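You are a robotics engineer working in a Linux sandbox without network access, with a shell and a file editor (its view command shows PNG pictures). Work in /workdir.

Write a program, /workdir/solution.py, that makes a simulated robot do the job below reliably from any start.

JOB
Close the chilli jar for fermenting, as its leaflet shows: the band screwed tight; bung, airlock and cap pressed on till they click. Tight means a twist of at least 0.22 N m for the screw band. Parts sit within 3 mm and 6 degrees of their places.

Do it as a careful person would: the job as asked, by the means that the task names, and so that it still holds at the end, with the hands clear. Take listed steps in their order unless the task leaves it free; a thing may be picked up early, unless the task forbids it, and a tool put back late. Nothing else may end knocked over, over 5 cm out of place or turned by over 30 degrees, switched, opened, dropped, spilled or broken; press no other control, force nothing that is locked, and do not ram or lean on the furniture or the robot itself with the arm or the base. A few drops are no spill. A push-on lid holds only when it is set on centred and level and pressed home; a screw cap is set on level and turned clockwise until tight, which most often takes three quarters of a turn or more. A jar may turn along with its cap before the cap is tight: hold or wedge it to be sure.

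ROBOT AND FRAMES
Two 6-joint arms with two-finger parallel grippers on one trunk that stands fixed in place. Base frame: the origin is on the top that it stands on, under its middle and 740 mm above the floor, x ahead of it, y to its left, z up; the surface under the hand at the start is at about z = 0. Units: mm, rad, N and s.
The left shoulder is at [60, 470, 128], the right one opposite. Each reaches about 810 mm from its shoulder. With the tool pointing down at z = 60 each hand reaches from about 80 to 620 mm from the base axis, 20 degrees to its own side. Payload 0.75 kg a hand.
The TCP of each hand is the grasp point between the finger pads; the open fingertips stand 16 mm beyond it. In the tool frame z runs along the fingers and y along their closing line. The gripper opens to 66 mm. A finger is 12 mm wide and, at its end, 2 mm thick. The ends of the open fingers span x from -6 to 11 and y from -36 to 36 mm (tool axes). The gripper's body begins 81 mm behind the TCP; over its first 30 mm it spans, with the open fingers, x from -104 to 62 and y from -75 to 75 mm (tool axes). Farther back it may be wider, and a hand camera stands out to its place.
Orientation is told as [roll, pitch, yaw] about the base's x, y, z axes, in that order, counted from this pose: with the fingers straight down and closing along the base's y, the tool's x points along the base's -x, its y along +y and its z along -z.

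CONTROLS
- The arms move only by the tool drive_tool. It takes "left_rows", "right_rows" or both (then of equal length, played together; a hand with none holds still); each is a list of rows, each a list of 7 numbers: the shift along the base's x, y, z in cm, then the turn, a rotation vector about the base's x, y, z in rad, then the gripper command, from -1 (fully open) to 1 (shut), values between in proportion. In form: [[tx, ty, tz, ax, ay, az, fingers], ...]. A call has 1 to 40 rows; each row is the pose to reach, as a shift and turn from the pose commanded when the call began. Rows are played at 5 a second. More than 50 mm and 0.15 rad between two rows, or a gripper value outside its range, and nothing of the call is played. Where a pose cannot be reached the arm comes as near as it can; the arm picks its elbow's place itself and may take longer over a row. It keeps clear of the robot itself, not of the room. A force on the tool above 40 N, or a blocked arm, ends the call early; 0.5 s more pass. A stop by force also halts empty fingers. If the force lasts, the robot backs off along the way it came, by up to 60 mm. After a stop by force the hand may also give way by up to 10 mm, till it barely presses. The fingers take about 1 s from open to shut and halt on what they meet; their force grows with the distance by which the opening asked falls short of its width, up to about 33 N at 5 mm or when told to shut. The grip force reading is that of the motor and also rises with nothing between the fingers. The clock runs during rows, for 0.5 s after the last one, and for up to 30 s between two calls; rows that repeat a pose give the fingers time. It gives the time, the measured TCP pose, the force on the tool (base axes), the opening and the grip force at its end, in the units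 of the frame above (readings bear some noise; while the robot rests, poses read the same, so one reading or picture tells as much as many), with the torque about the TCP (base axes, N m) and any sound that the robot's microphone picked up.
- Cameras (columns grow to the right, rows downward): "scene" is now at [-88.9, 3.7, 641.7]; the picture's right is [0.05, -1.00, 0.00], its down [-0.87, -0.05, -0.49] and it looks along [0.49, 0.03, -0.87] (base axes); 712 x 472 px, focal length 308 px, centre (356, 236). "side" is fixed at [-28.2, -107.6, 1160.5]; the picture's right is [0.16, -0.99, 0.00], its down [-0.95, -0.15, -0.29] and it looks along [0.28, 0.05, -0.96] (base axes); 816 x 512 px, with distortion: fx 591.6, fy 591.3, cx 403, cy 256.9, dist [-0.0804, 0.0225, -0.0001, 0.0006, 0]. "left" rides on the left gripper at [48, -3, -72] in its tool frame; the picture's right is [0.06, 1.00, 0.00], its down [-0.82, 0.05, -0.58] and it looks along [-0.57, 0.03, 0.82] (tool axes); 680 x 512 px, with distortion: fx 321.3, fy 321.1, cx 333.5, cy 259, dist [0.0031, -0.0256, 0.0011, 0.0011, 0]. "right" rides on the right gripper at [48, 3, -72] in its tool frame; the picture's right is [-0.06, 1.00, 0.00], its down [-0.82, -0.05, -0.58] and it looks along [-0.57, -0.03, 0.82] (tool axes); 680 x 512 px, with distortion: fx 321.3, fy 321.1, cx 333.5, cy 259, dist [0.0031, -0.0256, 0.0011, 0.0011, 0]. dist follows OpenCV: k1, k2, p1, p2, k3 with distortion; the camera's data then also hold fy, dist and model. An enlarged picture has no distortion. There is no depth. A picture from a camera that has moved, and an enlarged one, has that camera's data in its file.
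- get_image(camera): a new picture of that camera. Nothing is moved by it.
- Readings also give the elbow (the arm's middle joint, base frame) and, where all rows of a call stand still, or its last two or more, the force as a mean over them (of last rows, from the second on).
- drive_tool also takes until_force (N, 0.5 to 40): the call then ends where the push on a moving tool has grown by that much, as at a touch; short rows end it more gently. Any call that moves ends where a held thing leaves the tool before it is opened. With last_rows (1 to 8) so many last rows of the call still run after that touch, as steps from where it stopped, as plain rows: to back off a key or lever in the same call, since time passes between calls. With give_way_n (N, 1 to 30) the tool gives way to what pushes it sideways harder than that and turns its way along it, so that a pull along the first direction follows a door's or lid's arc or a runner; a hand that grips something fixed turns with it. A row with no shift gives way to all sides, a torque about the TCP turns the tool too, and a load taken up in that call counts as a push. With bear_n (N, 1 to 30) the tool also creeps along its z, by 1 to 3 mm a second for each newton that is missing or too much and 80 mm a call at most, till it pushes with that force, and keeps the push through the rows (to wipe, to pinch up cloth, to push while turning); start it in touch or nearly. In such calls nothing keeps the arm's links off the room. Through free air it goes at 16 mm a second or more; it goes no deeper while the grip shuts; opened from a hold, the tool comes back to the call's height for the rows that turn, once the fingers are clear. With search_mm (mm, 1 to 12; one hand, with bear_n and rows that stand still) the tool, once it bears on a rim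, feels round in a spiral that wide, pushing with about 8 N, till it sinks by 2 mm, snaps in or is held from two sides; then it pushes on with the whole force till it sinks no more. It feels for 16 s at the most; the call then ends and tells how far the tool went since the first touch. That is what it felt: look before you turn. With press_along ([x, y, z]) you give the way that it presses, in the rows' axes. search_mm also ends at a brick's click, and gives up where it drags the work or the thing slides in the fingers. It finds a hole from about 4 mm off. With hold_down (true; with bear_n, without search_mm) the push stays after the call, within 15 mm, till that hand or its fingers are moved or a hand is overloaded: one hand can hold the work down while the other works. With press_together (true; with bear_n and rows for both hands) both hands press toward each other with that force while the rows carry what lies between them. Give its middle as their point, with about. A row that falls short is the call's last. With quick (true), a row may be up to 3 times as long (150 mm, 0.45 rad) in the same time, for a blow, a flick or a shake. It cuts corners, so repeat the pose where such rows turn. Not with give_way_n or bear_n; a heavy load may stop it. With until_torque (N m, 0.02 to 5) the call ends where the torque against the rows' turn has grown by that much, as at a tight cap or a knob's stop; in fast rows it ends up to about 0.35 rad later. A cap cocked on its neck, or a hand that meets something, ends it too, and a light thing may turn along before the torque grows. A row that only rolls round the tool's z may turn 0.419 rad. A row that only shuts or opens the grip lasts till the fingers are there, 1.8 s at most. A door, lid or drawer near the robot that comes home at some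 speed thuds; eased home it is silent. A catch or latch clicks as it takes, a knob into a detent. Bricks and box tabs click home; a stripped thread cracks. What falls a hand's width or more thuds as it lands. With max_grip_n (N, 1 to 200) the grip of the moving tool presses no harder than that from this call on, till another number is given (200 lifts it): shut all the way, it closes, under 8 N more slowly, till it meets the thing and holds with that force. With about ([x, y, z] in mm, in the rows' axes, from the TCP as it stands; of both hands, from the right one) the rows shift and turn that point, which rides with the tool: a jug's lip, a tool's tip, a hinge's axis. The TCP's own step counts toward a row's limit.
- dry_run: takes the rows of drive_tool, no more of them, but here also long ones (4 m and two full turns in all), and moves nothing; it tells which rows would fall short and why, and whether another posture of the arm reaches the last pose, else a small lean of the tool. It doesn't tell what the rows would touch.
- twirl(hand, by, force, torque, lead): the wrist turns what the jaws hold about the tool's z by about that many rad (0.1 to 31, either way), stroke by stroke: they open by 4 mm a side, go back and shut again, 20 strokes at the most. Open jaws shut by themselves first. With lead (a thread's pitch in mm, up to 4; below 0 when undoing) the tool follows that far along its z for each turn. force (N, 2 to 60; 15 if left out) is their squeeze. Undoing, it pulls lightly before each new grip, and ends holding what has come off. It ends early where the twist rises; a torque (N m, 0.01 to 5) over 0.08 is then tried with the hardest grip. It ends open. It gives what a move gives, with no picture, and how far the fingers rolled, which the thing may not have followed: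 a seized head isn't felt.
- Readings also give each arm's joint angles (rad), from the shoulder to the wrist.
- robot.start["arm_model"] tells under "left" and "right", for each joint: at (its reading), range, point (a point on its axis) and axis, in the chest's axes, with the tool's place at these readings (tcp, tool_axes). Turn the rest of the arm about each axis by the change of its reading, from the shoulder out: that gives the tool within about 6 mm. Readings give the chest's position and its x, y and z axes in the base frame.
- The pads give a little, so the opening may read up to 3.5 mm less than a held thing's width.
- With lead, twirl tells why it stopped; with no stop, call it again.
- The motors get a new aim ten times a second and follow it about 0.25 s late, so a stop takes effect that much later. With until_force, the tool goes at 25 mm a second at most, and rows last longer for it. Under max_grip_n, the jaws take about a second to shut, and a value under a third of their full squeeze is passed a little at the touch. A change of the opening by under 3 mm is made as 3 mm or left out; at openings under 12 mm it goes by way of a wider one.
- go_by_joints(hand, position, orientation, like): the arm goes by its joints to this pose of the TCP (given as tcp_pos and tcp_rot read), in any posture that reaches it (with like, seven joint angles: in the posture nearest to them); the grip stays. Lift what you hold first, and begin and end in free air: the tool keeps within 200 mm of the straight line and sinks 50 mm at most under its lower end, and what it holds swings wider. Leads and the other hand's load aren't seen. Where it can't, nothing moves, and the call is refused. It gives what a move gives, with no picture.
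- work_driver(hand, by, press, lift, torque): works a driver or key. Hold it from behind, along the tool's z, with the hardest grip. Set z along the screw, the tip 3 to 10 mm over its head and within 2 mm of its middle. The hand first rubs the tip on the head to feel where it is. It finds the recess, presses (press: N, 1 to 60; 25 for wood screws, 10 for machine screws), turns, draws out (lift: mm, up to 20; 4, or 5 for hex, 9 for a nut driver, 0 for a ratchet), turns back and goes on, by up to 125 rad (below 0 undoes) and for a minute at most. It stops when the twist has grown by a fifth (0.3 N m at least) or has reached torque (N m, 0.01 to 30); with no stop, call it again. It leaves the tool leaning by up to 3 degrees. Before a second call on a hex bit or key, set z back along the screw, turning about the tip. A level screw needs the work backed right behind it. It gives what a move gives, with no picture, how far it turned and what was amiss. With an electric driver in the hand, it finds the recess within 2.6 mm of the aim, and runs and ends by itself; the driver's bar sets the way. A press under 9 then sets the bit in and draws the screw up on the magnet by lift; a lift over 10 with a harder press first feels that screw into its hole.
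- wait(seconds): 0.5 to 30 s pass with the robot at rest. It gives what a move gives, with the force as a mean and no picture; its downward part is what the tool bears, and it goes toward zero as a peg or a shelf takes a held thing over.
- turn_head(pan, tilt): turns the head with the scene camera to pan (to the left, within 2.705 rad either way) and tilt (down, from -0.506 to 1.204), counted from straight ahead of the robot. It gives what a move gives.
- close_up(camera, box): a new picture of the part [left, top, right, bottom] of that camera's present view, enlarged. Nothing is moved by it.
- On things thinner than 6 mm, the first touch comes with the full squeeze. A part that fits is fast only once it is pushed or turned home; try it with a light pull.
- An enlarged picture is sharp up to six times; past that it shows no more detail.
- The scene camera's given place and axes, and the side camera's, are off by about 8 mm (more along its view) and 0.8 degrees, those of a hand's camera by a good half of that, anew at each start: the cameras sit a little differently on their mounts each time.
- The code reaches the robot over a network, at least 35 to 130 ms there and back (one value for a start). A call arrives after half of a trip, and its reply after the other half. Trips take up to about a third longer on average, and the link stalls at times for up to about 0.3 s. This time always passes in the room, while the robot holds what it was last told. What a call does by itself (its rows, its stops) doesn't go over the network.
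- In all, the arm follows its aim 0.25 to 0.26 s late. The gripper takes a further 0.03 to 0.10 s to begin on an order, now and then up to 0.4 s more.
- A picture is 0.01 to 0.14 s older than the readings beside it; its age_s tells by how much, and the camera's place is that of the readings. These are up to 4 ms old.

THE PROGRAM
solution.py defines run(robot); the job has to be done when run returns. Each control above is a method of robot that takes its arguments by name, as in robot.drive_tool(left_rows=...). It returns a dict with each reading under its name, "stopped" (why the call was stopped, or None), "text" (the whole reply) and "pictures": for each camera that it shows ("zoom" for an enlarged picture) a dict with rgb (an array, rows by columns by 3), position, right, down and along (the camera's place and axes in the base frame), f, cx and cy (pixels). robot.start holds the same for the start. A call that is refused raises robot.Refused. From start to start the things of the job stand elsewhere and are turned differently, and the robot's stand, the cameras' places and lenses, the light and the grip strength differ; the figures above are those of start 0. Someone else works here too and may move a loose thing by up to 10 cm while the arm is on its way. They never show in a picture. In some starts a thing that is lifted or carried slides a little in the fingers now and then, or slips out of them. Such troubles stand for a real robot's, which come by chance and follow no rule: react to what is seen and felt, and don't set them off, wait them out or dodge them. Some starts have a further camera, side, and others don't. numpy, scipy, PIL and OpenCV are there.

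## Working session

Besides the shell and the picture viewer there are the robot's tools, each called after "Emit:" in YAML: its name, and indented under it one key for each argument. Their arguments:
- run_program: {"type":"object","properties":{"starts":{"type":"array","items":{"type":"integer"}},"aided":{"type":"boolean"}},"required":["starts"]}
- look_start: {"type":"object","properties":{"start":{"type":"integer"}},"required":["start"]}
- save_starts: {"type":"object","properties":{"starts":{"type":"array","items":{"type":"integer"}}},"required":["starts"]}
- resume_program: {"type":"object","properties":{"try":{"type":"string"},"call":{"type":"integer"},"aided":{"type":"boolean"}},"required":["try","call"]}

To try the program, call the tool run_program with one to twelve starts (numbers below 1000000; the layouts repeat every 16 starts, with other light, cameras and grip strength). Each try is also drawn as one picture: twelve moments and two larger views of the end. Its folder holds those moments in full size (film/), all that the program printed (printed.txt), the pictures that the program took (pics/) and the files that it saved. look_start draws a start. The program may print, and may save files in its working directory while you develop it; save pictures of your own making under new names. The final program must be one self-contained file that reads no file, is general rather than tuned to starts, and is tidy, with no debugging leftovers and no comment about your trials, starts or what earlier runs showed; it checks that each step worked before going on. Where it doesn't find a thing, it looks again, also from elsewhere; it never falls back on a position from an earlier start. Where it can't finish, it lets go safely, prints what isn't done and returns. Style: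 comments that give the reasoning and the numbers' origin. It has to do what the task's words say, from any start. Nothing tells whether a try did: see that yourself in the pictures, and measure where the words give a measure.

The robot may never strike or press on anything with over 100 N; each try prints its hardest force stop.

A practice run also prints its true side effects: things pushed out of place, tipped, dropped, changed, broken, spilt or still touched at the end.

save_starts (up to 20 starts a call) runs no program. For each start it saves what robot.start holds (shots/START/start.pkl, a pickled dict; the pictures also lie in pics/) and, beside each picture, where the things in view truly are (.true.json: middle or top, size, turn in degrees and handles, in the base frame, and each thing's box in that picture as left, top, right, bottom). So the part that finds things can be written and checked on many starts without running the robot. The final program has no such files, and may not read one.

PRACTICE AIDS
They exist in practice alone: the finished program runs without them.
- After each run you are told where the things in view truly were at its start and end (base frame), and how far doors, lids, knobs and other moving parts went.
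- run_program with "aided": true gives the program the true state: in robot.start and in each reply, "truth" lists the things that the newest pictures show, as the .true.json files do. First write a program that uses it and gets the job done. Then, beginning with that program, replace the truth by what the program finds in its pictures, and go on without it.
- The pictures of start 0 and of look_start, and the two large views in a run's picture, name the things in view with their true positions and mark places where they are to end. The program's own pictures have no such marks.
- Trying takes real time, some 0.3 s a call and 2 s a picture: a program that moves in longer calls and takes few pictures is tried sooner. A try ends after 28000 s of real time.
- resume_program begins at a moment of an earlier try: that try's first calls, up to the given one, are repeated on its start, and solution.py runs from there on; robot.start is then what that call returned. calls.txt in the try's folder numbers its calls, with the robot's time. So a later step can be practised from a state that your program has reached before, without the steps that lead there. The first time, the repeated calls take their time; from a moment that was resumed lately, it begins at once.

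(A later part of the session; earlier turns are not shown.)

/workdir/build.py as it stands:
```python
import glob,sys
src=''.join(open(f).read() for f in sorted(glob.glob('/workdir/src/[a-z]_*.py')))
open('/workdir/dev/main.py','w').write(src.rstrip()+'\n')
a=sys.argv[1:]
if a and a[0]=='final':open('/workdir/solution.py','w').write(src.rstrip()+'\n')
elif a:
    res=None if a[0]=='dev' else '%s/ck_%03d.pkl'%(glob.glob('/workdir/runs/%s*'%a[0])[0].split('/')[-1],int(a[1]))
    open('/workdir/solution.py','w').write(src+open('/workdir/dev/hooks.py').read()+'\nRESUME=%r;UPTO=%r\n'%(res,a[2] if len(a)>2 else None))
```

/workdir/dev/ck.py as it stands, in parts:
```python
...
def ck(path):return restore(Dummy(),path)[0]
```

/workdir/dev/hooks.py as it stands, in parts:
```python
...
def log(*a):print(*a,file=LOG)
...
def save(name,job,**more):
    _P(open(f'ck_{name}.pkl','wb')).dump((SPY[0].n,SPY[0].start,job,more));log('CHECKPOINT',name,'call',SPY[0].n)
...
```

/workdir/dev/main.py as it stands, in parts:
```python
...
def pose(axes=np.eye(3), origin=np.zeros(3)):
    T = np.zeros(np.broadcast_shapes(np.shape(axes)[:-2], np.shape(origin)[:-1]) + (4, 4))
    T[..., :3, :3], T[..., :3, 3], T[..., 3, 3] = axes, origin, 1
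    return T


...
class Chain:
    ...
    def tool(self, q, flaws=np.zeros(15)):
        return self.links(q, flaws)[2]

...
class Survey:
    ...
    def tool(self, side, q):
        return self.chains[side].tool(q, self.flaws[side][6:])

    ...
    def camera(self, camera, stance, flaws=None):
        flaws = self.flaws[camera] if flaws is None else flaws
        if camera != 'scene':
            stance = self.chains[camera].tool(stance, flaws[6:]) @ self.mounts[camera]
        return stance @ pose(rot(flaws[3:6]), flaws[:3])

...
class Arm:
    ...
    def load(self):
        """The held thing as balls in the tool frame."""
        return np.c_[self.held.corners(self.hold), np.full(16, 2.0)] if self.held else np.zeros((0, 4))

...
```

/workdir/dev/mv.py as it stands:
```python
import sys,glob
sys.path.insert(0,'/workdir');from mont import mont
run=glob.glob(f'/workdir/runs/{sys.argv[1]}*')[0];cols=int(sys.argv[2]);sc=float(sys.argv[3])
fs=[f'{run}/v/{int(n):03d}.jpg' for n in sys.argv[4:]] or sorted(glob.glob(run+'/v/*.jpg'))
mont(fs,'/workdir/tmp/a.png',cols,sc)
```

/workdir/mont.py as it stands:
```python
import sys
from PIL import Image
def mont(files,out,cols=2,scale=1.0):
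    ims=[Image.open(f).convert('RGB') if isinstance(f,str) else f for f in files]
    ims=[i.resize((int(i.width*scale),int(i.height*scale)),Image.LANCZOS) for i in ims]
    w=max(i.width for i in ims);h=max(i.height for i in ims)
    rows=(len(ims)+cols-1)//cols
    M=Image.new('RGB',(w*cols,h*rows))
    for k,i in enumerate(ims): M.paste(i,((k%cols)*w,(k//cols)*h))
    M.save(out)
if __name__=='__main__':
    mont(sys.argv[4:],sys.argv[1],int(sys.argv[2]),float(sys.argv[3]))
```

```bash
cd /workdir; python3 dev/mv.py 047_start94 2 0.9 346 348; sed -n '1385,1420p' runs/047_start94/log.txt | sed -E 's/ +/ /g' | cut -c1-150
```

```text
CHECKPOINT 339 call 339
STEP airlock t 558.3 cpu 47
SETON airlock q [0.72 0.45 2.14 1.51 1.78 0.55]
 #340 t564 l n22 [-245.56 -117.77 211.48] p [220.9, 146.2, 282.0] F [5.8, -5.6, 3.9] T [0.07, -0.1, 0.15] w 30.6 32.8
 #341 t567 l n13 [-112.6 -37.17 89.56] p [107.3, 106.6, 369.9] F [5.8, -5.9, 2.7] T [0.16, 0.0, 0.01] w 30.6 33.2
 #342 t569 l n6 [-6.9 0.75 32.71] p [100.9, 105.6, 402.9] F [5.4, -6.9, 2.7] T [0.16, -0.04, 0.11] w 30.4 33.4
 v343 jar sup 0.54 sh 1.00 at [176.2 110.2 0.8] ax [ 0.9 0.8 57.3] d [-1.7 -1.5 0.5]
 v343 float sup 0.63 sh 1.00 at [130.3 24.2 -0.9] ax [ 0.6 -0. 57.3] d [ 0.1 -0. -1. ]
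 v343 jar like 0.73
 #344 t571 l n6 [ 43.57 -16.11 -119.75] p [138.4, 90.5, 288.1] F [0.2, -2.3, 3.0] T [0.07, 0.03, 0.16] w 30.6 32.9
 #345 t573 l n6 [ 12.78 15.62 -83.35] p [151.5, 106.7, 205.7] F [0.3, -3.3, 2.7] T [0.13, 0.04, 0.12] w 30.6 32.6
 v346 airlock sup 0.47 sh 0.90 at [168.6 99.4 180.3] ax [-1.1 2.4 57.2] d [0.1 1.5 0.7]
HOLD airlock True d [ 3.1 -1.2 -3. ] tilt 2.5 w 30.6
 v346 jar sup 0.60 sh 0.58 at [176.5 109.8 -0.6] ax [ 0.4 0.6 57.3] d [-0.7 -1.5 0.1]
 v346 jar like 0.82
AIM [177.6 111.3 130.8] mark [177.5 110.5 -0. ]
 #347 t575 l n4 [ 9.8 10.73 -30.47] p [161.1, 118.1, 174.9] F [1.1, -2.4, 2.3] T [0.11, -0.01, 0.18] w 30.6 33.0
 v348 airlock sup 0.41 sh 0.90 at [189.9 116. 146.3] ax [-1.6 -3. 57.2] d [0.1 1. 0.9]
HOLD airlock True d [ 0.2 -5.7 -11.7] tilt 3.6 w 30.6
 v348 jar sup 0.56 sh 0.76 at [177.3 110.2 -1. ] ax [-0.1 0.3 57.3] d [-0.2 -0.9 -0.2]
 v348 jar like 0.75
AIM [177.2 110.8 130.3] mark [177.5 110.5 -0. ]
 #349 t577 l n3 [-14.95 -4.02 -7.66] p [149.5, 115.7, 165.7] F [1.8, -1.3, 3.5] T [0.25, -0.05, 0.01] w 30.4 33.4
 #350 t578 l n2 [-1.48 0.21 7.16] p [148.9, 115.9, 168.3] F [3.8, -4.1, -3.5] T [-0.01, -0.02, -0.07] w 30.6 33.2
 #351 t579 l n2 [ 1.82 -2.55 -8.38] p [147.1, 115.2, 163.8] F [-4.1, 4.0, 3.0] T [0.13, 0.04, 0.12] w 30.6 32.8
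 #352 t580 l n2 [ 4.66 1.07 -0.07] p [148.1, 115.3, 163.3] F [-5.9, 4.6, 2.6] T [-0.02, -0.1, 0.16] w 30.6 32.9
 #353 t582 l n6 [ 0.5 0.17 -4.53] p [149.4, 115.2, 160.4] F [-4.5, 4.3, 2.9] T [0.01, 0.16, 0.02] w 30.6 33.4
 #354 t584 l n6 [-3.65 1.76 -4.75] p [148.9, 116.0, 157.1] F [1.6, -2.0, 2.1] T [0.06, 0.1, 0.04] w 30.6 33.3
 #355 t586 l n6 [-1.53 -0.17 -3.55] p [148.4, 116.3, 152.8] F [0.8, -1.1, 3.0] T [0.06, 0.09, -0.01] w 30.6 32.9
 #356 t587 l n6 [ 0.47 -0.95 -3.92] p [148.5, 116.3, 148.6] F [-1.3, 1.8, 3.9] T [-0.01, 0.12, -0.05] w 30.6 33.3
 #357 t589 l n6 [ 1.49 -1.23 -1.94] p [148.4, 116.1, 146.3] F [-3.9, 4.3, 4.0] T [0.19, -0.02, 0.07] w 30.6 33.2
 #358 t591 l n6 [ 0.04 -0.09 -0.12] p [148.5, 115.9, 146.3] F [-4.4, 4.7, 3.3] T [0.15, -0.02, 0.07] w 30.6 32.9
 #359 t593 l n6 [ 0.01 -0.05 -0.11] p [148.6, 115.8, 146.3] F [-4.4, 4.3, 5.7] T [0.15, -0.01, -0.01] w 30.6 32.5
LOWER [ 0.2 -0. 1. ]
 #360 t594 l n5 [0.75 1.34 2.74] p [148.7, 115.8, 146.3] F [-3.0, 1.9, -0.1] T [-0.05, -0.06, 0.09] w 30.6 33.1
 #361 t596 l n2 [0. 0. 0.] p [148.6, 115.9, 146.2] F [-2.0, 1.4, -0.2] T [-0.05, -0.04, 0.08] w 40.7 0.0 heard: thud heard=thud
```

View /workdir/tmp/a.png

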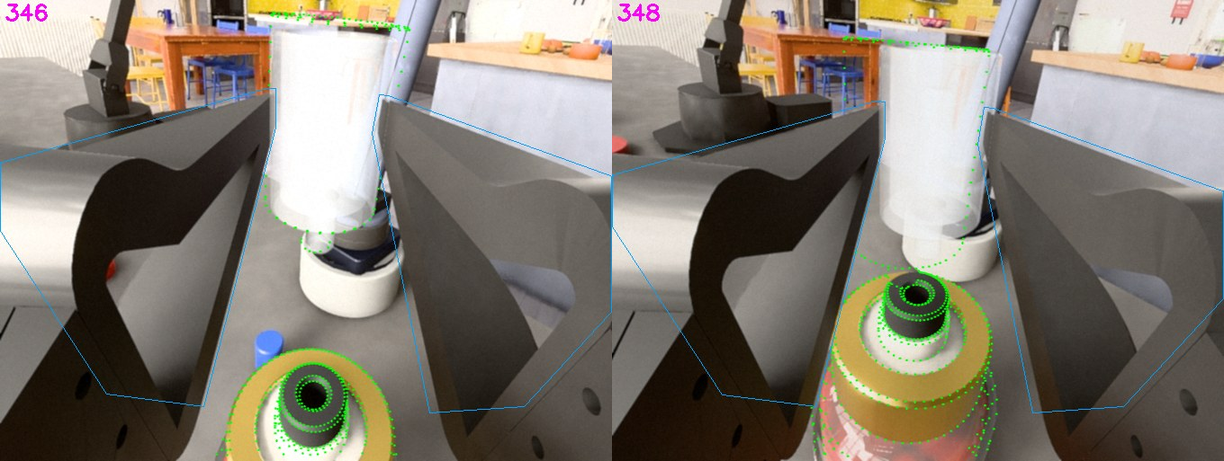

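```bash
cd /workdir; sed -n 95,291p src/c_vision.py
```

```text
    def tint_at(self, colour, points):
        column, row = np.clip(np.round(self.project(points)), 0, self.size - 1).astype(int).T
        return self.tint(colour)[row, column]


# Hue and its half width in degrees, and the least saturation, as measured on the parts.
HUES = {'red': (0, 12, 0.33), 'orange': (16, 10, 0.38), 'wood': (31, 13, 0.22), 'yellow': (51, 9, 0.25),
        'blue': (225, 20, 0.35)}


def ramp(value, zero, one):
    return np.clip((value - zero) / (one - zero), 0, 1)


def camera_pose(picture):
    axes = np.stack([picture['right'], picture['down'], picture['along']], 1)
    return pose(Rotation.from_matrix(axes).as_matrix(), np.array(picture['position'], float))


def outline(view, shape, T):
    """The shape's visible edge samples at pose T: own coordinates, pixels and normals in the picture."""
    points, tangents = shape.edges(apply(inv(T), view.eye[None])[0])
    seen = view.shows(apply(T, points), shape)
    points, tangents = points[seen], tangents[seen]
    pixels = view.project(apply(T, points))
    along = unit(view.project(apply(T, points + 0.01 * tangents)) - pixels)
    return points, pixels, along[:, ::-1] * [-1, 1]


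def in_view(view, shape, T):
    """The share of the shape's outline that the view shows."""
    return view.shows(apply(T, shape.edges(apply(inv(T), view.eye[None])[0])[0]), shape).mean()


def slide(view, shape, T, reach):
    """Slide the outline over the picture by up to reach mm; return its best match and the pose there."""
    _, pixels, normals = outline(view, shape, T)
    if len(pixels) < 20:
        return -1.0, T
    scale = view.scale(T[:3, 3])
    n = int(reach * scale) + 1
    field = np.pad(view.field(max(1.5, round(scale / 2))), ((0, 0), (n, n), (n, n)))
    every = len(pixels) // 150 + 1
    match = 0
    for (x, y), (a, b) in zip(np.round(pixels[::every]).astype(int), normals[::every].astype(np.float32)):
        window = field[:, y:y + 2 * n + 1, x:x + 2 * n + 1]
        match = match + window[0] * (a * a - b * b) + window[1] * (2 * a * b)
    y, x = np.unravel_index(match.argmax(), match.shape)
    middle = apply(T, shape.middle[None])[0]
    there = view.eye + view.ray(view.project(middle) + [x - n, y - n]) * view.f / view.scale(middle)
    return match.max() / len(pixels[::every]), shifted(T, there - middle)


def snap(slopes, contrast, stiffness, pull, spread, tries):
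    """Find the small motion that lays the most edge samples on edges of the picture.

    slopes: pixels per unit of motion for each sample. The prior pulls toward the motion `pull`.
    Rings that lie close together are easily mistaken for each other, so many first guesses
    are annealed side by side and the best is kept.
    """
    before, at, after = contrast[:, :-2], contrast[:, 1:-1], contrast[:, 2:]
    half = at.shape[1] // 2
    index, sample = np.arange(at.shape[1]), np.arange(len(at))
    peak = (at > before) & (at >= after) & (at > 5)  # 5 grey levels is above the cameras' grain
    offset = index - half + 0.5 * (before - after) / np.minimum(before - 2 * at + after, -1e-6)
    strength = np.where(peak, at / (at + 15), 0)
    below = np.maximum.accumulate(np.where(peak, index, -999), 1)
    above = np.minimum.accumulate(np.where(peak, index, 999)[:, ::-1], 1)[:, ::-1]
    nearest = np.clip(np.where(index - below <= above - index, below, above), 0, 2 * half)
    strength = strength[sample[:, None], nearest]
    offset = np.where(strength > 0, offset[sample[:, None], nearest], 0)

    n = len(stiffness)
    scatter = np.linalg.cholesky(inv(2 * slopes.T @ slopes / len(slopes) / spread ** 2 + stiffness))
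    motion = np.random.default_rng(0).standard_normal((tries, n)) @ scatter.T
    motion[0] = 0
    squares = (slopes[:, :, None] * slopes[:, None, :]).reshape(len(slopes), -1)
    for sigma in [*np.geomspace(max(0.3 * spread, 1.5), 1, 8), 1]:
        shift = motion @ slopes.T
        k = np.clip(np.round(shift).astype(int) + half, 0, 2 * half)
        weight = strength[sample, k] * np.exp(-0.5 * np.minimum(((offset[sample, k] - shift) / sigma) ** 2, 50))
        # Neighbouring samples err alike, so ten of them count as one.
        gain = 0.1 / sigma ** 2
        score = 0.1 * weight.sum(1) - 0.5 * np.einsum('ki,ij,kj->k', motion - pull, stiffness, motion - pull)
        normal = gain * (weight @ squares).reshape(-1, n, n) + stiffness
        motion = np.linalg.solve(normal, (gain * (weight * offset[sample, k]) @ slopes + stiffness @ pull)[..., None])
        motion = motion[..., 0]
    best = score.argmax()
    return motion[best], weight[best].mean(), normal[best]


Fit = namedtuple('Fit', 'pose support sureness share')
NO_FIT = Fit(None, 0.0, None, 0.0)


def fit(view, shape, guess, sigma):
    """Fit the shape's edges, from a guess that is within some 4 mm in the picture.

    sigma is the guess's doubt: along the shape's x, y, z, then about its x, y (and z, if that shows).
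    The Fit holds the pose, the mean edge strength under the outline (0 .. 1), the information
    matrix of the pose in the same terms as sigma, and the share of the outline that is in view.
    """
    n, T = len(sigma), guess
    stiffness = np.diag(1 / np.square(sigma))
    scale = view.scale(apply(T, shape.middle[None])[0])
    for spread, tries in ((max(2 * scale, 2), 120), (max(0.7 * scale, 1), 50), (1, 1)):
        points, pixels, normals = outline(view, shape, T)
        if len(points) < 20:
            return NO_FIT
        motions = [points + 0.01 * e for e in (X, Y, Z)] + [points + 0.01 * np.cross(e / 100, points) for e in (X, Y, Z)]
        slopes = np.stack([((view.project(apply(T, p)) - pixels) * normals).sum(1) for p in motions], 1)
        slopes = (slopes * [100, 100, 100, 1e4, 1e4, 1e4])[:, :n]
        back = inv(T) @ guess
        pull = np.r_[back[:3, 3], rotvec(back[:3, :3])][:n]
        motion, support, sureness = snap(slopes, view.contrast(pixels, normals, int(3 * spread) + 5),
                                         stiffness, pull, spread, tries)
        T = T @ pose(rot(np.r_[motion[3:], 0][:3]), motion[:3])
    return Fit(T, support, sureness, in_view(view, shape, T))


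# ---------------------------------------------------------------- finding a part anywhere

# The table within the arms' reach, as a grid of 2 mm cells.
CELL = 2.0
GRID = np.stack(np.meshgrid(np.arange(-60, 560, CELL), np.arange(-420, 620, CELL), [0], indexing='ij'), -1)[:, :, 0]


def cell(points):
    index = np.round((points[..., :2] - GRID[0, 0, :2]) / CELL).astype(int)
    return tuple(np.moveaxis(np.clip(index, 0, np.array(GRID.shape[:2]) - 1), -1, 0))


def from_above(view, values, height):
    """Values given for each pixel, laid out on the grid as they lie at this height; 0 out of view."""
    pixels = view.project(GRID + Z * height).astype(np.float32)
    return cv2.remap((values * (view.blocked == 0)).astype(np.float32), pixels[..., 0], pixels[..., 1], cv2.INTER_LINEAR)


def blobs(view, shape, area):
    """The places in the area (a mask on the grid) where a patch of the shape's size and colour stands out most."""
    plan = from_above(view, view.tint(shape.colour), max(shape.height * 0.4, 10))
    n = int(0.9 * shape.radius / CELL)
    disc = cv2.getStructuringElement(cv2.MORPH_ELLIPSE, (2 * n + 1, 2 * n + 1)).astype(np.float32)
    if shape.inside[:, :2].std() * np.sqrt(2) > 0.8 * shape.radius:
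        disc = cv2.circle(disc, (n, n), int(0.6 * n), 0, -1)  # a ring
    score = (cv2.filter2D(plan, -1, disc / disc.sum()) - 0.9 * cv2.GaussianBlur(plan, (0, 0), 1.3 * n)) * area
    for _ in range(9 if shape.colour in ('black', 'white') else 5):  # shadows are black, too, and glare is white
        best = np.unravel_index(score.argmax(), score.shape)
        if score[best] < 0.04:
            return
        yield GRID[best]
        score[norm(GRID - GRID[best], axis=-1) < shape.radius + 4] = 0


def agreement(view, shape, T):
    """The outline's pixels, and how well the picture's edges run along it at each (-1 .. 1)."""
    _, pixels, normals = outline(view, shape, T)
    column, row = np.round(pixels).astype(int).T
    cos2, sin2 = view.field(max(1.5, round(view.scale(T[:3, 3]) / 3)))[:, row, column]
    a, b = normals.T
    return pixels, cos2 * (a * a - b * b) + sin2 * 2 * a * b


def likeness(view, shape, T):
    """How well the picture bears out the part at this pose: its edges' directions, and its colour."""
    pixels, edges = agreement(view, shape, T)
    if len(pixels) < 20:
        return 0.0
    # The colour has to end at the outline: it is compared with a hem 4 mm outside.
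    hull = cv2.convexHull(pixels.astype(np.float32))[:, 0]
    hem = np.linspace(hull, np.roll(hull, 1, 0), 4, endpoint=False).reshape(-1, 2)
    length = np.tile(norm(hull - np.roll(hull, 1, 0), axis=1), 4)
    hem += unit(hem - hull.mean(0)) * 4 * view.scale(T[:3, 3])
    column, row = np.clip(np.round(hem), 0, view.size - 1).astype(int).T
    tints = []
    for colour, points in shape.patches(apply(inv(T), view.eye[None])[0]):
        points = apply(T, points)[view.shows(apply(T, points), shape)]
        if len(points) >= 15:
            tints.append(view.tint_at(colour, points).mean() - np.average(view.tint(colour)[row, column], weights=length))
    return edges.mean() * np.clip(0.2 + 1.3 * max(tints, default=0.3), 0.1, 1.0)


def search(view, shape, area, slopes):
    """All plausible finds of the part, resting with its axis at one of these slopes, as (likeness, Fit)."""
    axes = directions(slopes, 24)
    for spot in blobs(view, shape, area):
        tried = [slide(view, shape, shape.resting(axis, spot), max(0.35 * shape.span, 18)) for axis in axes]
        tried.sort(key=lambda each: -each[0])
        for match, T in tried[:4]:
            if match > 0.2 and match > 0.75 * tried[0][0]:
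                depth = 8 + 4 * (view.camera != 'scene')
                found = fit(view, shape, T, [depth] * 3 + [0.15 if abs(T[2, 2]) < 0.9 else 0.02, 0.02])
                if found.share > 0.45:
                    yield likeness(view, shape, found.pose), found
```

```bash
cd /workdir; ls dev; cat dev/off.py; python3 - <<'E'
import re,glob,numpy as np
rows=[]
for f in sorted(glob.glob('/workdir/runs/04[17]_*/log.txt')+glob.glob('/workdir/runs/03[3-6]_*/log.txt')):
    last=None;n=None
    for l in open(f,errors='ignore'):
        m=re.match(r'  v(\d+) (\w+) sup ([\d.-]+)',l)
        if m:last=m
        m=re.match(r'HOLD (\w+) (\w+) d \[([^\]]*)\] tilt ([\d.]+)',l)
        if m:
            d=np.array(m[3].split(),float)
            if abs(d[1])>1.5 or np.linalg.norm(d)>4.5 or m[2]=='False' or float(m[4])>6:print(f.split('/')[-2],'v'+last[1],m[1],m[2],d,m[4],'sup',last[3])
            rows.append((m[1],d[1]))
for n in set(r[0] for r in rows):
    v=np.array([r[1] for r in rows if r[0]==n]);print(n,len(v),np.percentile(np.abs(v),[50,90,99]))
E
```

```text
__pycache__
a1.py
a2.py
a3.py
a4.py
a5.py
a6.py
ck.py
d1.py
d10.py
d11.py
d2.py
d3.py
d4.py
d5.py
d6.py
d7.py
d8.py
d9.py
dl.py
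f1.py
fake.py
g1.py
g2.py
geo.py
hooks.py
k1.py
k2.py
kin.py
lg.sh
lib.py
main.py
mv.py
off.py
old_job.txt
p1.py
p2.py
r1.py
r2.py
r3.py
r4.py
s1.py
shapes.py
sum.sh
t1.py
tr.sh
vis.py
x1.py
x10.py
x11.py
x2.py
x3.py
x4.py
x5.py
x6.py
x7.py
xb.py
xp.py
import sys;sys.path.insert(0,'/workdir/dev');sys.path.insert(0,'/workdir')
from main import *
import main,glob,json,pickle,re,time,os
from PIL import Image
from mont import mont
np.set_printoptions(precision=2,suppress=True,linewidth=220)
LONG={'jar':'chilli jar','weight':'stoneware weight','seal':'rubber seal','insert':'lid insert','band':'screw band','bung':'rubber bung','airlock':'airlock','float':'airlock float','cap':'airlock cap'}
def truth(s):return {x['name']:x for x in json.load(open(f'/workdir/shots/{s%16}/pics/000_scene.true.json'))['things']}
def load(run,n):
    fs=[g for g in sorted(glob.glob(f'{run}/pics/*.png')) if '/000_' not in g];k=numbers(run).index(n);sm=lambda g:np.array(Image.open(g).convert('RGB').resize((64,48)),float)
    ref=sm(f'{run}/v/{n:03d}.jpg');f=min(fs[max(k-3,0):k+5],key=lambda g:np.abs(sm(g)-ref).mean());p=json.load(open(f[:-4]+'.json'));p['rgb']=np.array(Image.open(f).convert('RGB'))
    d=pickle.load(open(f'{run}/v/{n:03d}.pkl','rb'));v=View(p,d['camera'],d['stance']);v.pose=d['pose'];v.n=n;v.d=d
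    v.blocked=np.unpackbits(d['blocked'])[:v.blocked.size].reshape(v.blocked.shape).copy()
    v.solids=[(SHAPES.get(k,FILLING),T) for k,T in d['solids']];return v
def numbers(run):return [int(os.path.basename(f)[:3]) for f in sorted(glob.glob(run+'/v/*.pkl')) if '/000.' not in f]
def draw(v,items,crop=None):
    im=v.rgb.copy()
    for sh,T in items:
        for p in outline(v,sh,T)[1][::2]:cv2.circle(im,tuple(np.round(p*8).astype(int)),5,(0,255,0),-1,cv2.LINE_AA,3)
    return Image.fromarray(im)
033_start62 v287 bung True [-2.3  0.5  4.7] 1.2 sup 0.34
034_start54 v308 bung True [-0.4  0.9  5.3] 0.2 sup 0.33
034_start54 v374 airlock True [-2.1  2.5  4.3] 1.5 sup 0.41
034_start54 v401 airlock True [ 2.3 -1.5 -7.7] 0.1 sup 0.51
034_start57 v385 airlock False [0. 0. 0.] 0.0 sup 0.17
034_start71 v288 band True [-3.  -0.3 -3.7] 0.5 sup 0.61
034_start71 v383 bung True [-5.3 -0.   1.6] 2.6 sup 0.42
035_start59 v191 seal True [ 0.8 -0.5 -3.8] 6.8 sup 0.60
036_start60 v332 airlock True [-4.9  0.3  5.5] 1.3 sup 0.25
036_start64 v308 bung True [-4.8 -0.8 -0.2] 1.7 sup 0.24
036_start65 v482 airlock True [ 5.5 -0.4  6.5] 0.8 sup 0.20
036_start75 v388 bung True [-4.5  0.3  2.2] 2.1 sup 0.47
041_start76 v346 bung False [0. 0. 0.] 0.0 sup 0.21
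041_start76 v349 bung False [0. 0. 0.] 0.0 sup 0.16
041_start76 v352 bung False [0. 0. 0.] 0.0 sup 0.19
041_start76 v357 bung False [0. 0. 0.] 0.0 sup 0.14
041_start81 v299 bung False [0. 0. 0.] 0.0 sup 0.08
041_start87 v381 bung True [-5.   0.5  3.5] 2.9 sup 0.43
041_start89 v362 airlock True [ 6.6 -1.  -7. ] 0.5 sup 0.24
041_start89 v364 airlock True [ 3.5 -2.7  9.6] 2.3 sup 0.35
041_start89 v387 airlock True [-11.1   4.3  -3.3] 2.2 sup 0.04
041_start90 v299 bung True [-5.2 -0.2  7.4] 1.2 sup 0.19
041_start90 v473 cap True [3.7 0.1 4.8] 0.8 sup 0.66
047_start94 v348 airlock True [  0.2  -5.7 -11.7] 3.6 sup 0.41
047_start95 v324 bung False [0. 0. 0.] 0.0 sup 0.17
047_start95 v327 bung False [0. 0. 0.] 0.0 sup 0.12
047_start96 v324 bung True [ 5.5  0.1 -2.8] 0.2 sup 0.17
047_start96 v447 float True [-0.3  0.2 -5.2] 0.6 sup 0.64
047_start97 v300 bung True [-2.4 -0.3  4.5] 3.4 sup 0.13
weight 94 [0.  0.4 0.5]
float 76 [0.1  0.7  1.05]
insert 84 [0.05 0.5  0.8 ]
airlock 86 [0.1  0.85 4.51]
bung 89 [0.2   0.8   1.312]
band 96 [0.1   0.5   0.805]
cap 77 [0.1   0.6   1.048]
seal 98 [0.1   0.7   0.903]
```

```bash
cd /workdir; cat > dev/h1.py <<'E'
from off import *
def cases(names):
    for f in sorted(glob.glob('/workdir/runs/04[17]_*/log.txt')+glob.glob('/workdir/runs/03[3-6]_*/log.txt')):
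        last=None
        for l in open(f,errors='ignore'):
            m=re.match(r'  v(\d+) (\w+) sup ([\d.-]+)',l) or re.match(r'  v(\d+) (\w+) nofit',l)
            if m:last=int(m[1])
            m=re.match(r'HOLD (\w+) (\w+) d \[([^\]]*)\] tilt ([\d.]+)',l)
            if m and m[1] in names:yield os.path.dirname(f),last,m[1],m[2]=='True',np.array(m[3].split(),float),float(m[4])
if __name__=='__main__':
    ims=[]
    for run,n,name,ok,d,t in cases([sys.argv[1]]):
        if abs(d[1])>1.4 or norm(d)>5 or not ok:
            im=Image.open(f'{run}/v/{n:03d}.jpg').convert('RGB');from PIL import ImageDraw
            ImageDraw.Draw(im).text((60,5),run[-12:]+f' {ok} {d}',fill=(255,0,255));ims.append(im.resize((408,307)))
    W=4;H=(len(ims)+W-1)//W;o=Image.new('RGB',(408*W,307*H))
    for i,im in enumerate(ims):o.paste(im,(408*(i%W),307*(i//W)))
    o.save('/workdir/tmp/a.png');print(len(ims))
E
cd dev; python3 h1.py bung
```

```text
15
```

View /workdir/tmp/a.png

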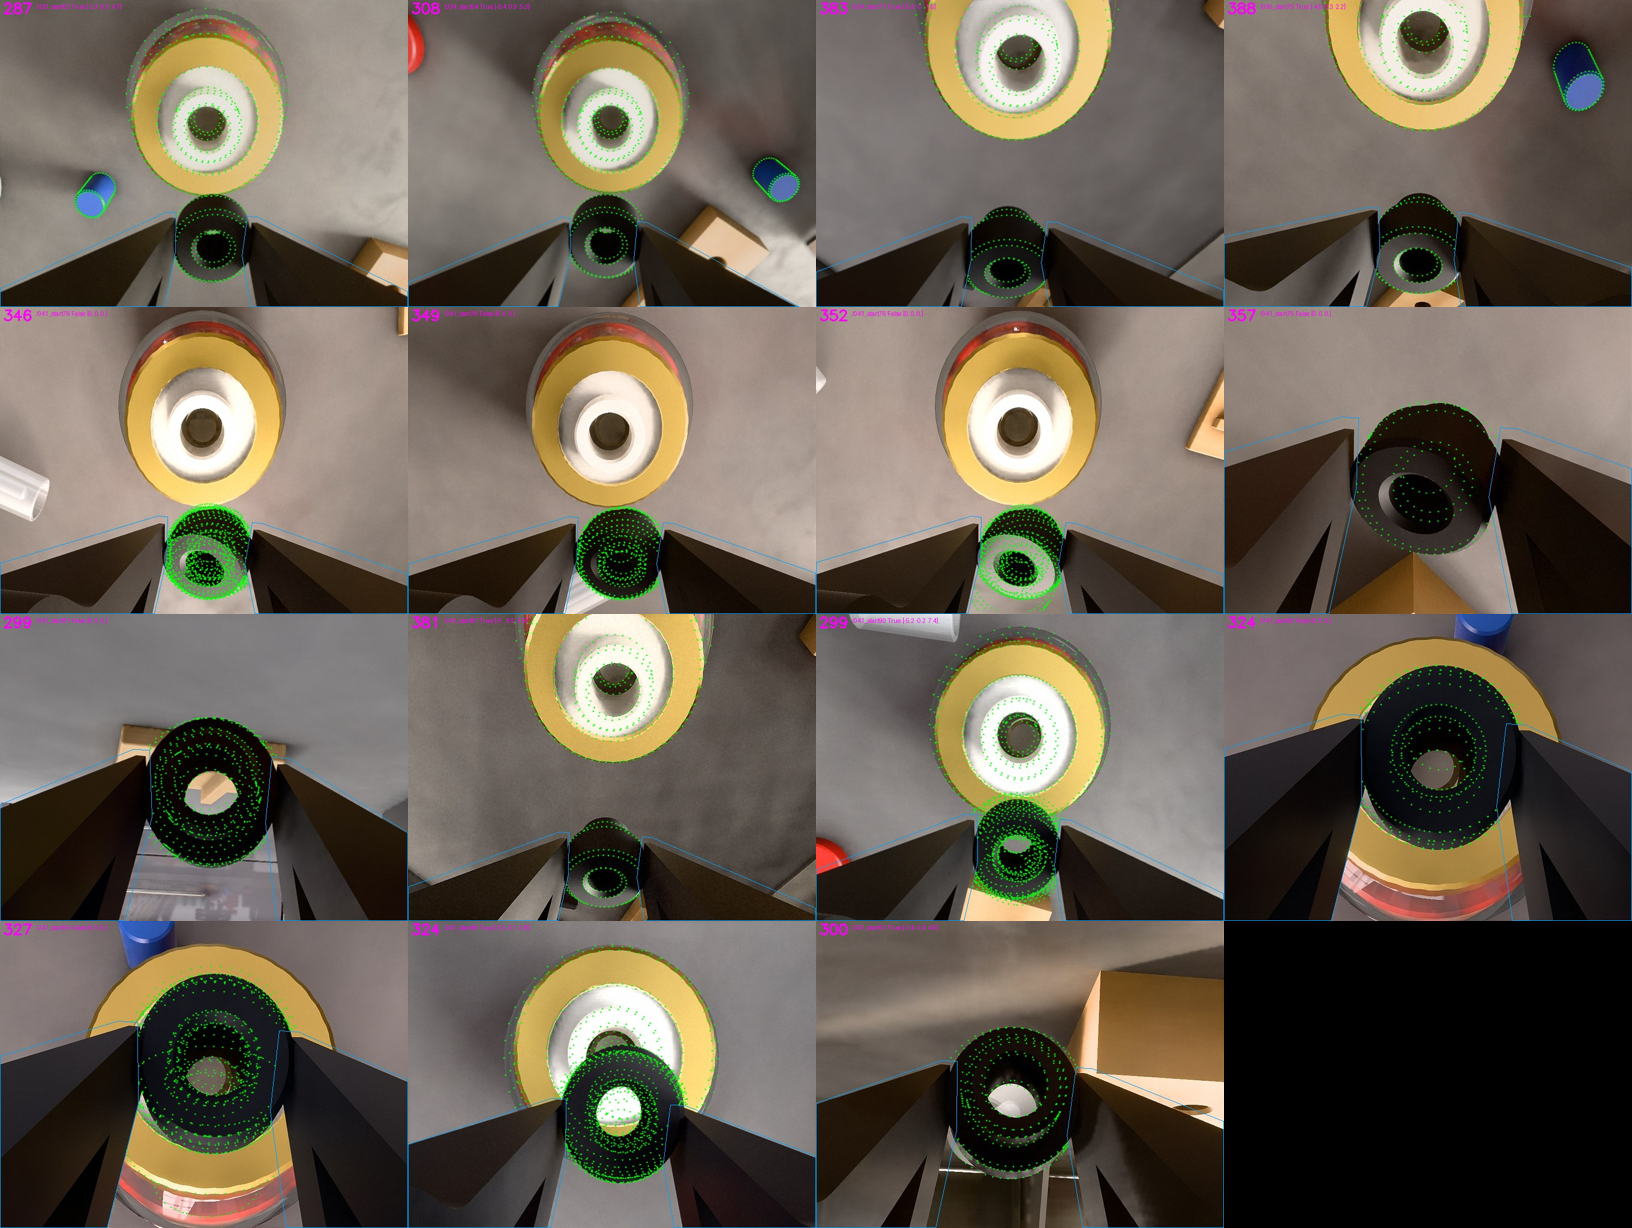

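```bash
cd /workdir/dev; python3 h1.py airlock
```

```text
9
```

View /workdir/tmp/a.png

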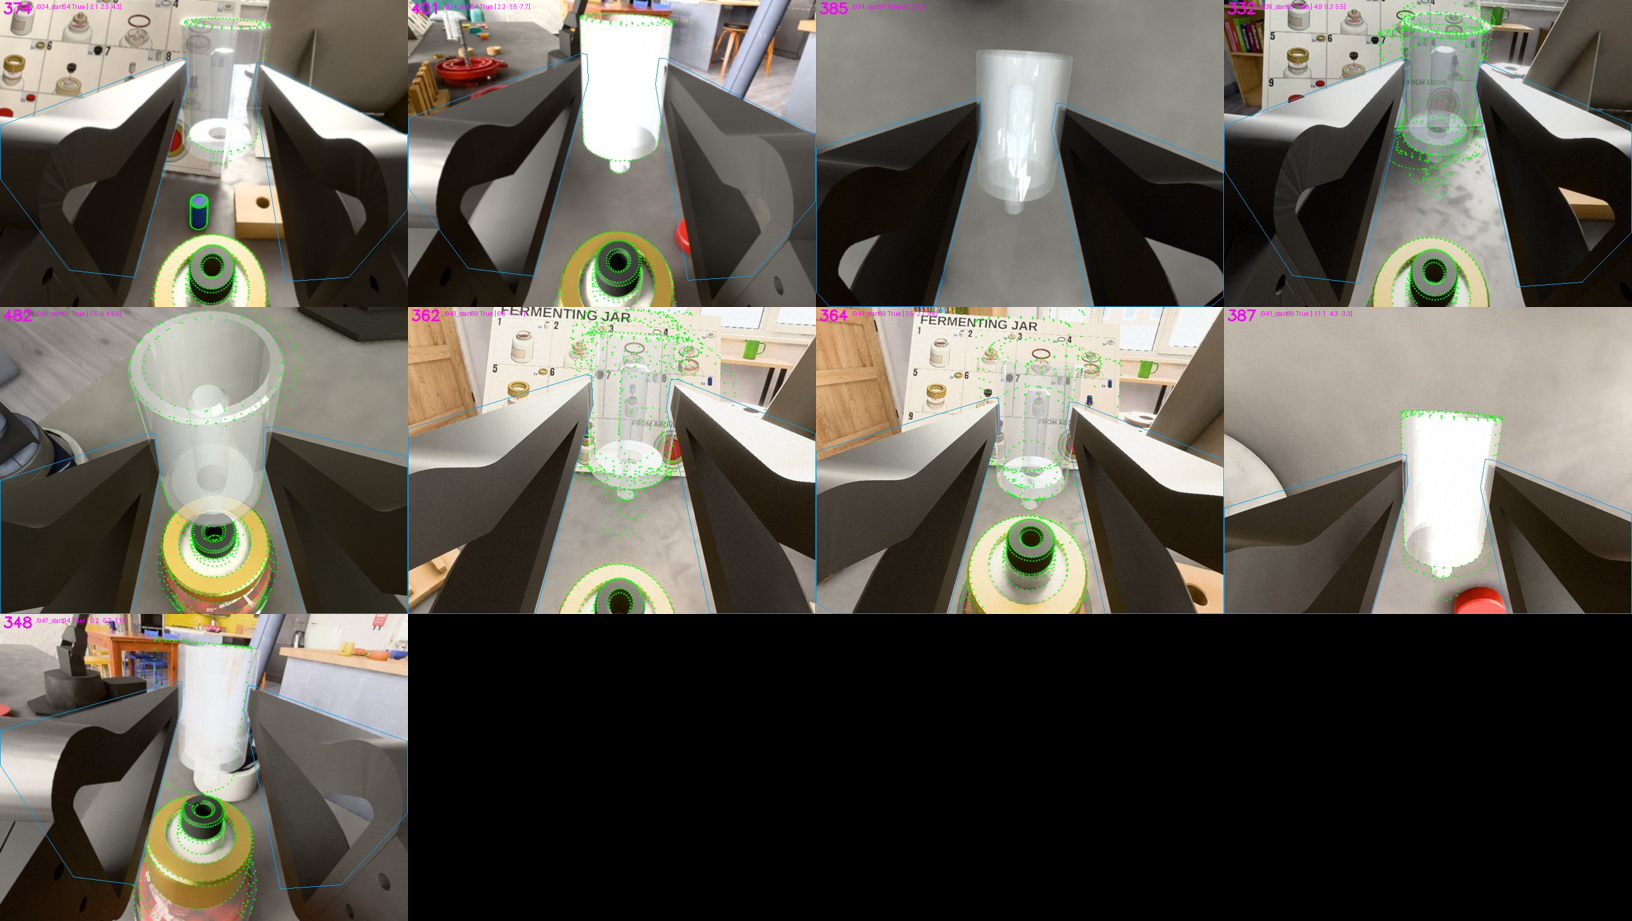

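```bash
cd /workdir; cat dev/ck.py; sed -n 1,94p src/c_vision.py; grep -h "^PICK airlock" runs/04[17]_*/log.txt runs/03[3-6]_*/log.txt | awk '{print $7, $5}' | sort -n | tr '\n' ';'
```

```text
# offline access to checkpoints
import sys,os;sys.path.insert(0,'/workdir/dev');sys.path.insert(0,'/workdir')
os.makedirs('/workdir/tmp/w_start0',exist_ok=True);os.chdir('/workdir/tmp/w_start0')
exec(open('/workdir/dev/main.py').read()+open('/workdir/dev/hooks.py').read())
class Dummy:
    start={'time':0};Refused=Exception
def ck(path):return restore(Dummy(),path)[0]
# ---------------------------------------------------------------- seeing a part's edges

class View:
    """An undistorted picture, with the best known pose of its camera."""

    def __init__(self, picture, camera, stance):
        self.camera, self.stance = camera, stance  # stance: the joint angles, or the head camera's pose
        self.f = picture['f']
        self.centre = np.array([picture['cx'], picture['cy']]) - 0.5  # cx, cy count from a pixel's corner
        self.rgb = picture['rgb']
        if picture.get('dist') is not None:
            ideal = np.array([[self.f, 0, self.centre[0]], [0, self.f, self.centre[1]], [0, 0, 1]])
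            real = ideal.copy()
            real[1, 1] = picture.get('fy', self.f)
            self.rgb = cv2.undistort(self.rgb, real, np.array(picture['dist'], float), None, ideal)
        self.size = np.array(self.rgb.shape[1::-1])
        self.image = cv2.GaussianBlur(self.rgb.astype(np.float32), (0, 0), 0.7)
        self.pose = camera_pose(picture)
        self.blocked = np.zeros(self.rgb.shape[:2], np.uint8)  # pixels that the robot covers
        self.solids = []  # (shape, pose) of the parts that may stand in the way
        self.fields, self.tints = {}, {}

    @property
    def eye(self):
        return self.pose[:3, 3]

    def project(self, points):
        local = (points - self.eye) @ self.pose[:3, :3]
        return self.centre + self.f * local[..., :2] / np.maximum(local[..., 2:], 1)

    def ray(self, pixels):
        plane = (pixels - self.centre) / self.f
        return np.concatenate([plane, np.ones_like(plane[..., :1])], -1) @ self.pose[:3, :3].T

    def on_level(self, pixels, height):
        ray = self.ray(pixels)
        return self.eye + ray * (height - self.eye[2]) / np.minimum(ray[..., 2:], -1e-3)

    def scale(self, point):
        """Pixels per mm at this point."""
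        return self.f / max((point - self.eye) @ self.pose[:3, 2], 1)

    def shows(self, points, owner):
        """Which of these points of a shape are in the picture, and behind nothing but that shape."""
        pixels = self.project(points)
        seen = ((pixels > 4) & (pixels < self.size - 5)).all(-1)
        column, row = np.clip(np.round(pixels), 0, self.size - 1).astype(int).T
        seen &= self.blocked[row, column] == 0
        for shape, T in self.solids:
            if shape not in owner.members and seen.any():
                back = inv(T)
                seen[seen] = ~shape.hides(apply(back, points[seen]), apply(back, self.eye[None])[0])
        return seen

    def contrast(self, pixels, normals, half):
        """The colour step across each edge sample, at offsets of -half .. half pixels."""
        line = pixels[:, None] + np.arange(-half - 1, half + 2)[:, None] * normals[:, None]
        strip = 0
        for side in (-2, 0, 2):
            at = (line + side * normals[:, None, ::-1] * [1, -1]).astype(np.float32)
            strip = strip + cv2.remap(self.image, at[..., 0], at[..., 1], cv2.INTER_LINEAR,
                                      borderMode=cv2.BORDER_REPLICATE)
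        return norm(strip[:, 2:] - strip[:, :-2], axis=-1) / 3

    def field(self, blur):
        """Edge directions as (cos 2a, sin 2a), faded where the step is under some 8 grey levels."""
        if blur not in self.fields:
            smooth = cv2.GaussianBlur(self.image, (0, 0), blur)
            gx, gy = cv2.Sobel(smooth, -1, 1, 0) / 4, cv2.Sobel(smooth, -1, 0, 1) / 4
            power = (gx * gx + gy * gy).sum(-1) + (12 / blur) ** 2
            self.fields[blur] = np.stack([(gx * gx - gy * gy).sum(-1), 2 * (gx * gy).sum(-1)]) / power
        return self.fields[blur]

    def tint(self, colour):
        """How well each pixel has this colour (0 .. 1), judged against the grey mat around it."""
        if not self.tints:
            free = self.blocked == 0
            image = self.image + 4
            dull = np.ptp(image, axis=2) / image.max(2)
            grey = np.median(image[free & (dull <= np.median(dull[free]))], axis=0)
            hue, saturation, value = cv2.split(cv2.cvtColor(image / grey, cv2.COLOR_RGB2HSV))
            # The mat's own brightness varies with sun and shade: take its median over 130 mm.
            shrink = min(31 / (130 * self.scale(self.on_level(self.size / 2, 0))), 1)
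            small = cv2.resize(np.where(free, value, 1), None, fx=shrink, fy=shrink, interpolation=cv2.INTER_AREA)
            mat = cv2.medianBlur(np.clip(small * 80, 1, 255).astype(np.uint8), 31)
            light = value / cv2.resize(mat.astype(np.float32) / 80, value.shape[::-1])
            for name, (middle, width, least) in HUES.items():
                off = np.abs((hue - middle + 180) % 360 - 180)
                self.tints[name] = ramp(off, width + 5, width - 3) * ramp(saturation, least - 0.08, least + 0.08)
            self.tints['wood'] *= ramp(light, 0.6, 0.9)
            self.tints['white'] = ramp(light, 1.03, 1.35) * ramp(saturation, 0.4, 0.28)
            self.tints['black'] = ramp(light, 0.9, 0.35) * ramp(saturation * light, 0.3, 0.2)
            self.tints['mat'] = ramp(np.abs(np.log(light)), 0.5, 0.3) * ramp(saturation, 0.35, 0.25)
        return self.tints[colour]
40 6.7;50 11.4;50 5.8;50 9.5;50 9.5;50 9.7;60 5.3;60 5.5;60 5.5;60 5.5;60 5.5;60 5.5;60 5.8;60 5.9;60 5.9;60 6.0;70 5.1;70 5.1;70 5.1;70 5.2;70 5.2;70 5.2;70 5.3;70 5.3;70 6.0;80 4.8;80 5.4;80 6.5;90 5.3;90 5.9;90 5.9;90 6.0;90 6.8;90 7.1;90 7.9;100 10.4;100 10.7;100 12.1;100 12.3;100 14.5;100 14.6;100 5.7;100 6.7;100 7.5;
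```

```bash
cd /workdir; python3 build.py; cat > dev/h2.py <<'E'
# cache the held views with the hold expected at the start of each step
import sys;sys.path.insert(0,'/workdir/dev')
from ck import *
import h1,off,glob
out=[]
for run,n,name,ok,d,t in h1.cases(sys.argv[1:]):
    cks=sorted(int(f[-7:-4]) for f in glob.glob(run+'/ck_*.pkl'));c=max(k for k in cks if k<n)
    try:job=ck(f'{os.path.basename(run)}/ck_{c:03d}.pkl')
    except Exception as e:print(run,n,e);continue
    arm=next((a for a in job.arms if a.held),None)
    if not arm:continue
    v=off.load(run,n);tool=v.pose@inv(inv(job.survey.tool(arm.side,v.stance))@job.survey.camera(arm.side,v.stance))
    out.append(dict(run=os.path.basename(run),n=n,c=c,name=name,hold=arm.hold,tool=tool,rgb=v.rgb,f=v.f,centre=v.centre,pose=v.pose,blocked=np.packbits(v.blocked),solids=v.d['solids'],ok=ok))
pickle.dump(out,open('/workdir/tmp/held_%s.pkl'%sys.argv[1],'wb'));print(len(out))
E
cd dev; time python3 h2.py airlock; time python3 h2.py bung cap float
```

```text
86
242
real	0m10.907s
user	0m10.577s
sys	0m0.367s

real	0m31.409s
user	0m29.448s
sys	0m1.482s
```

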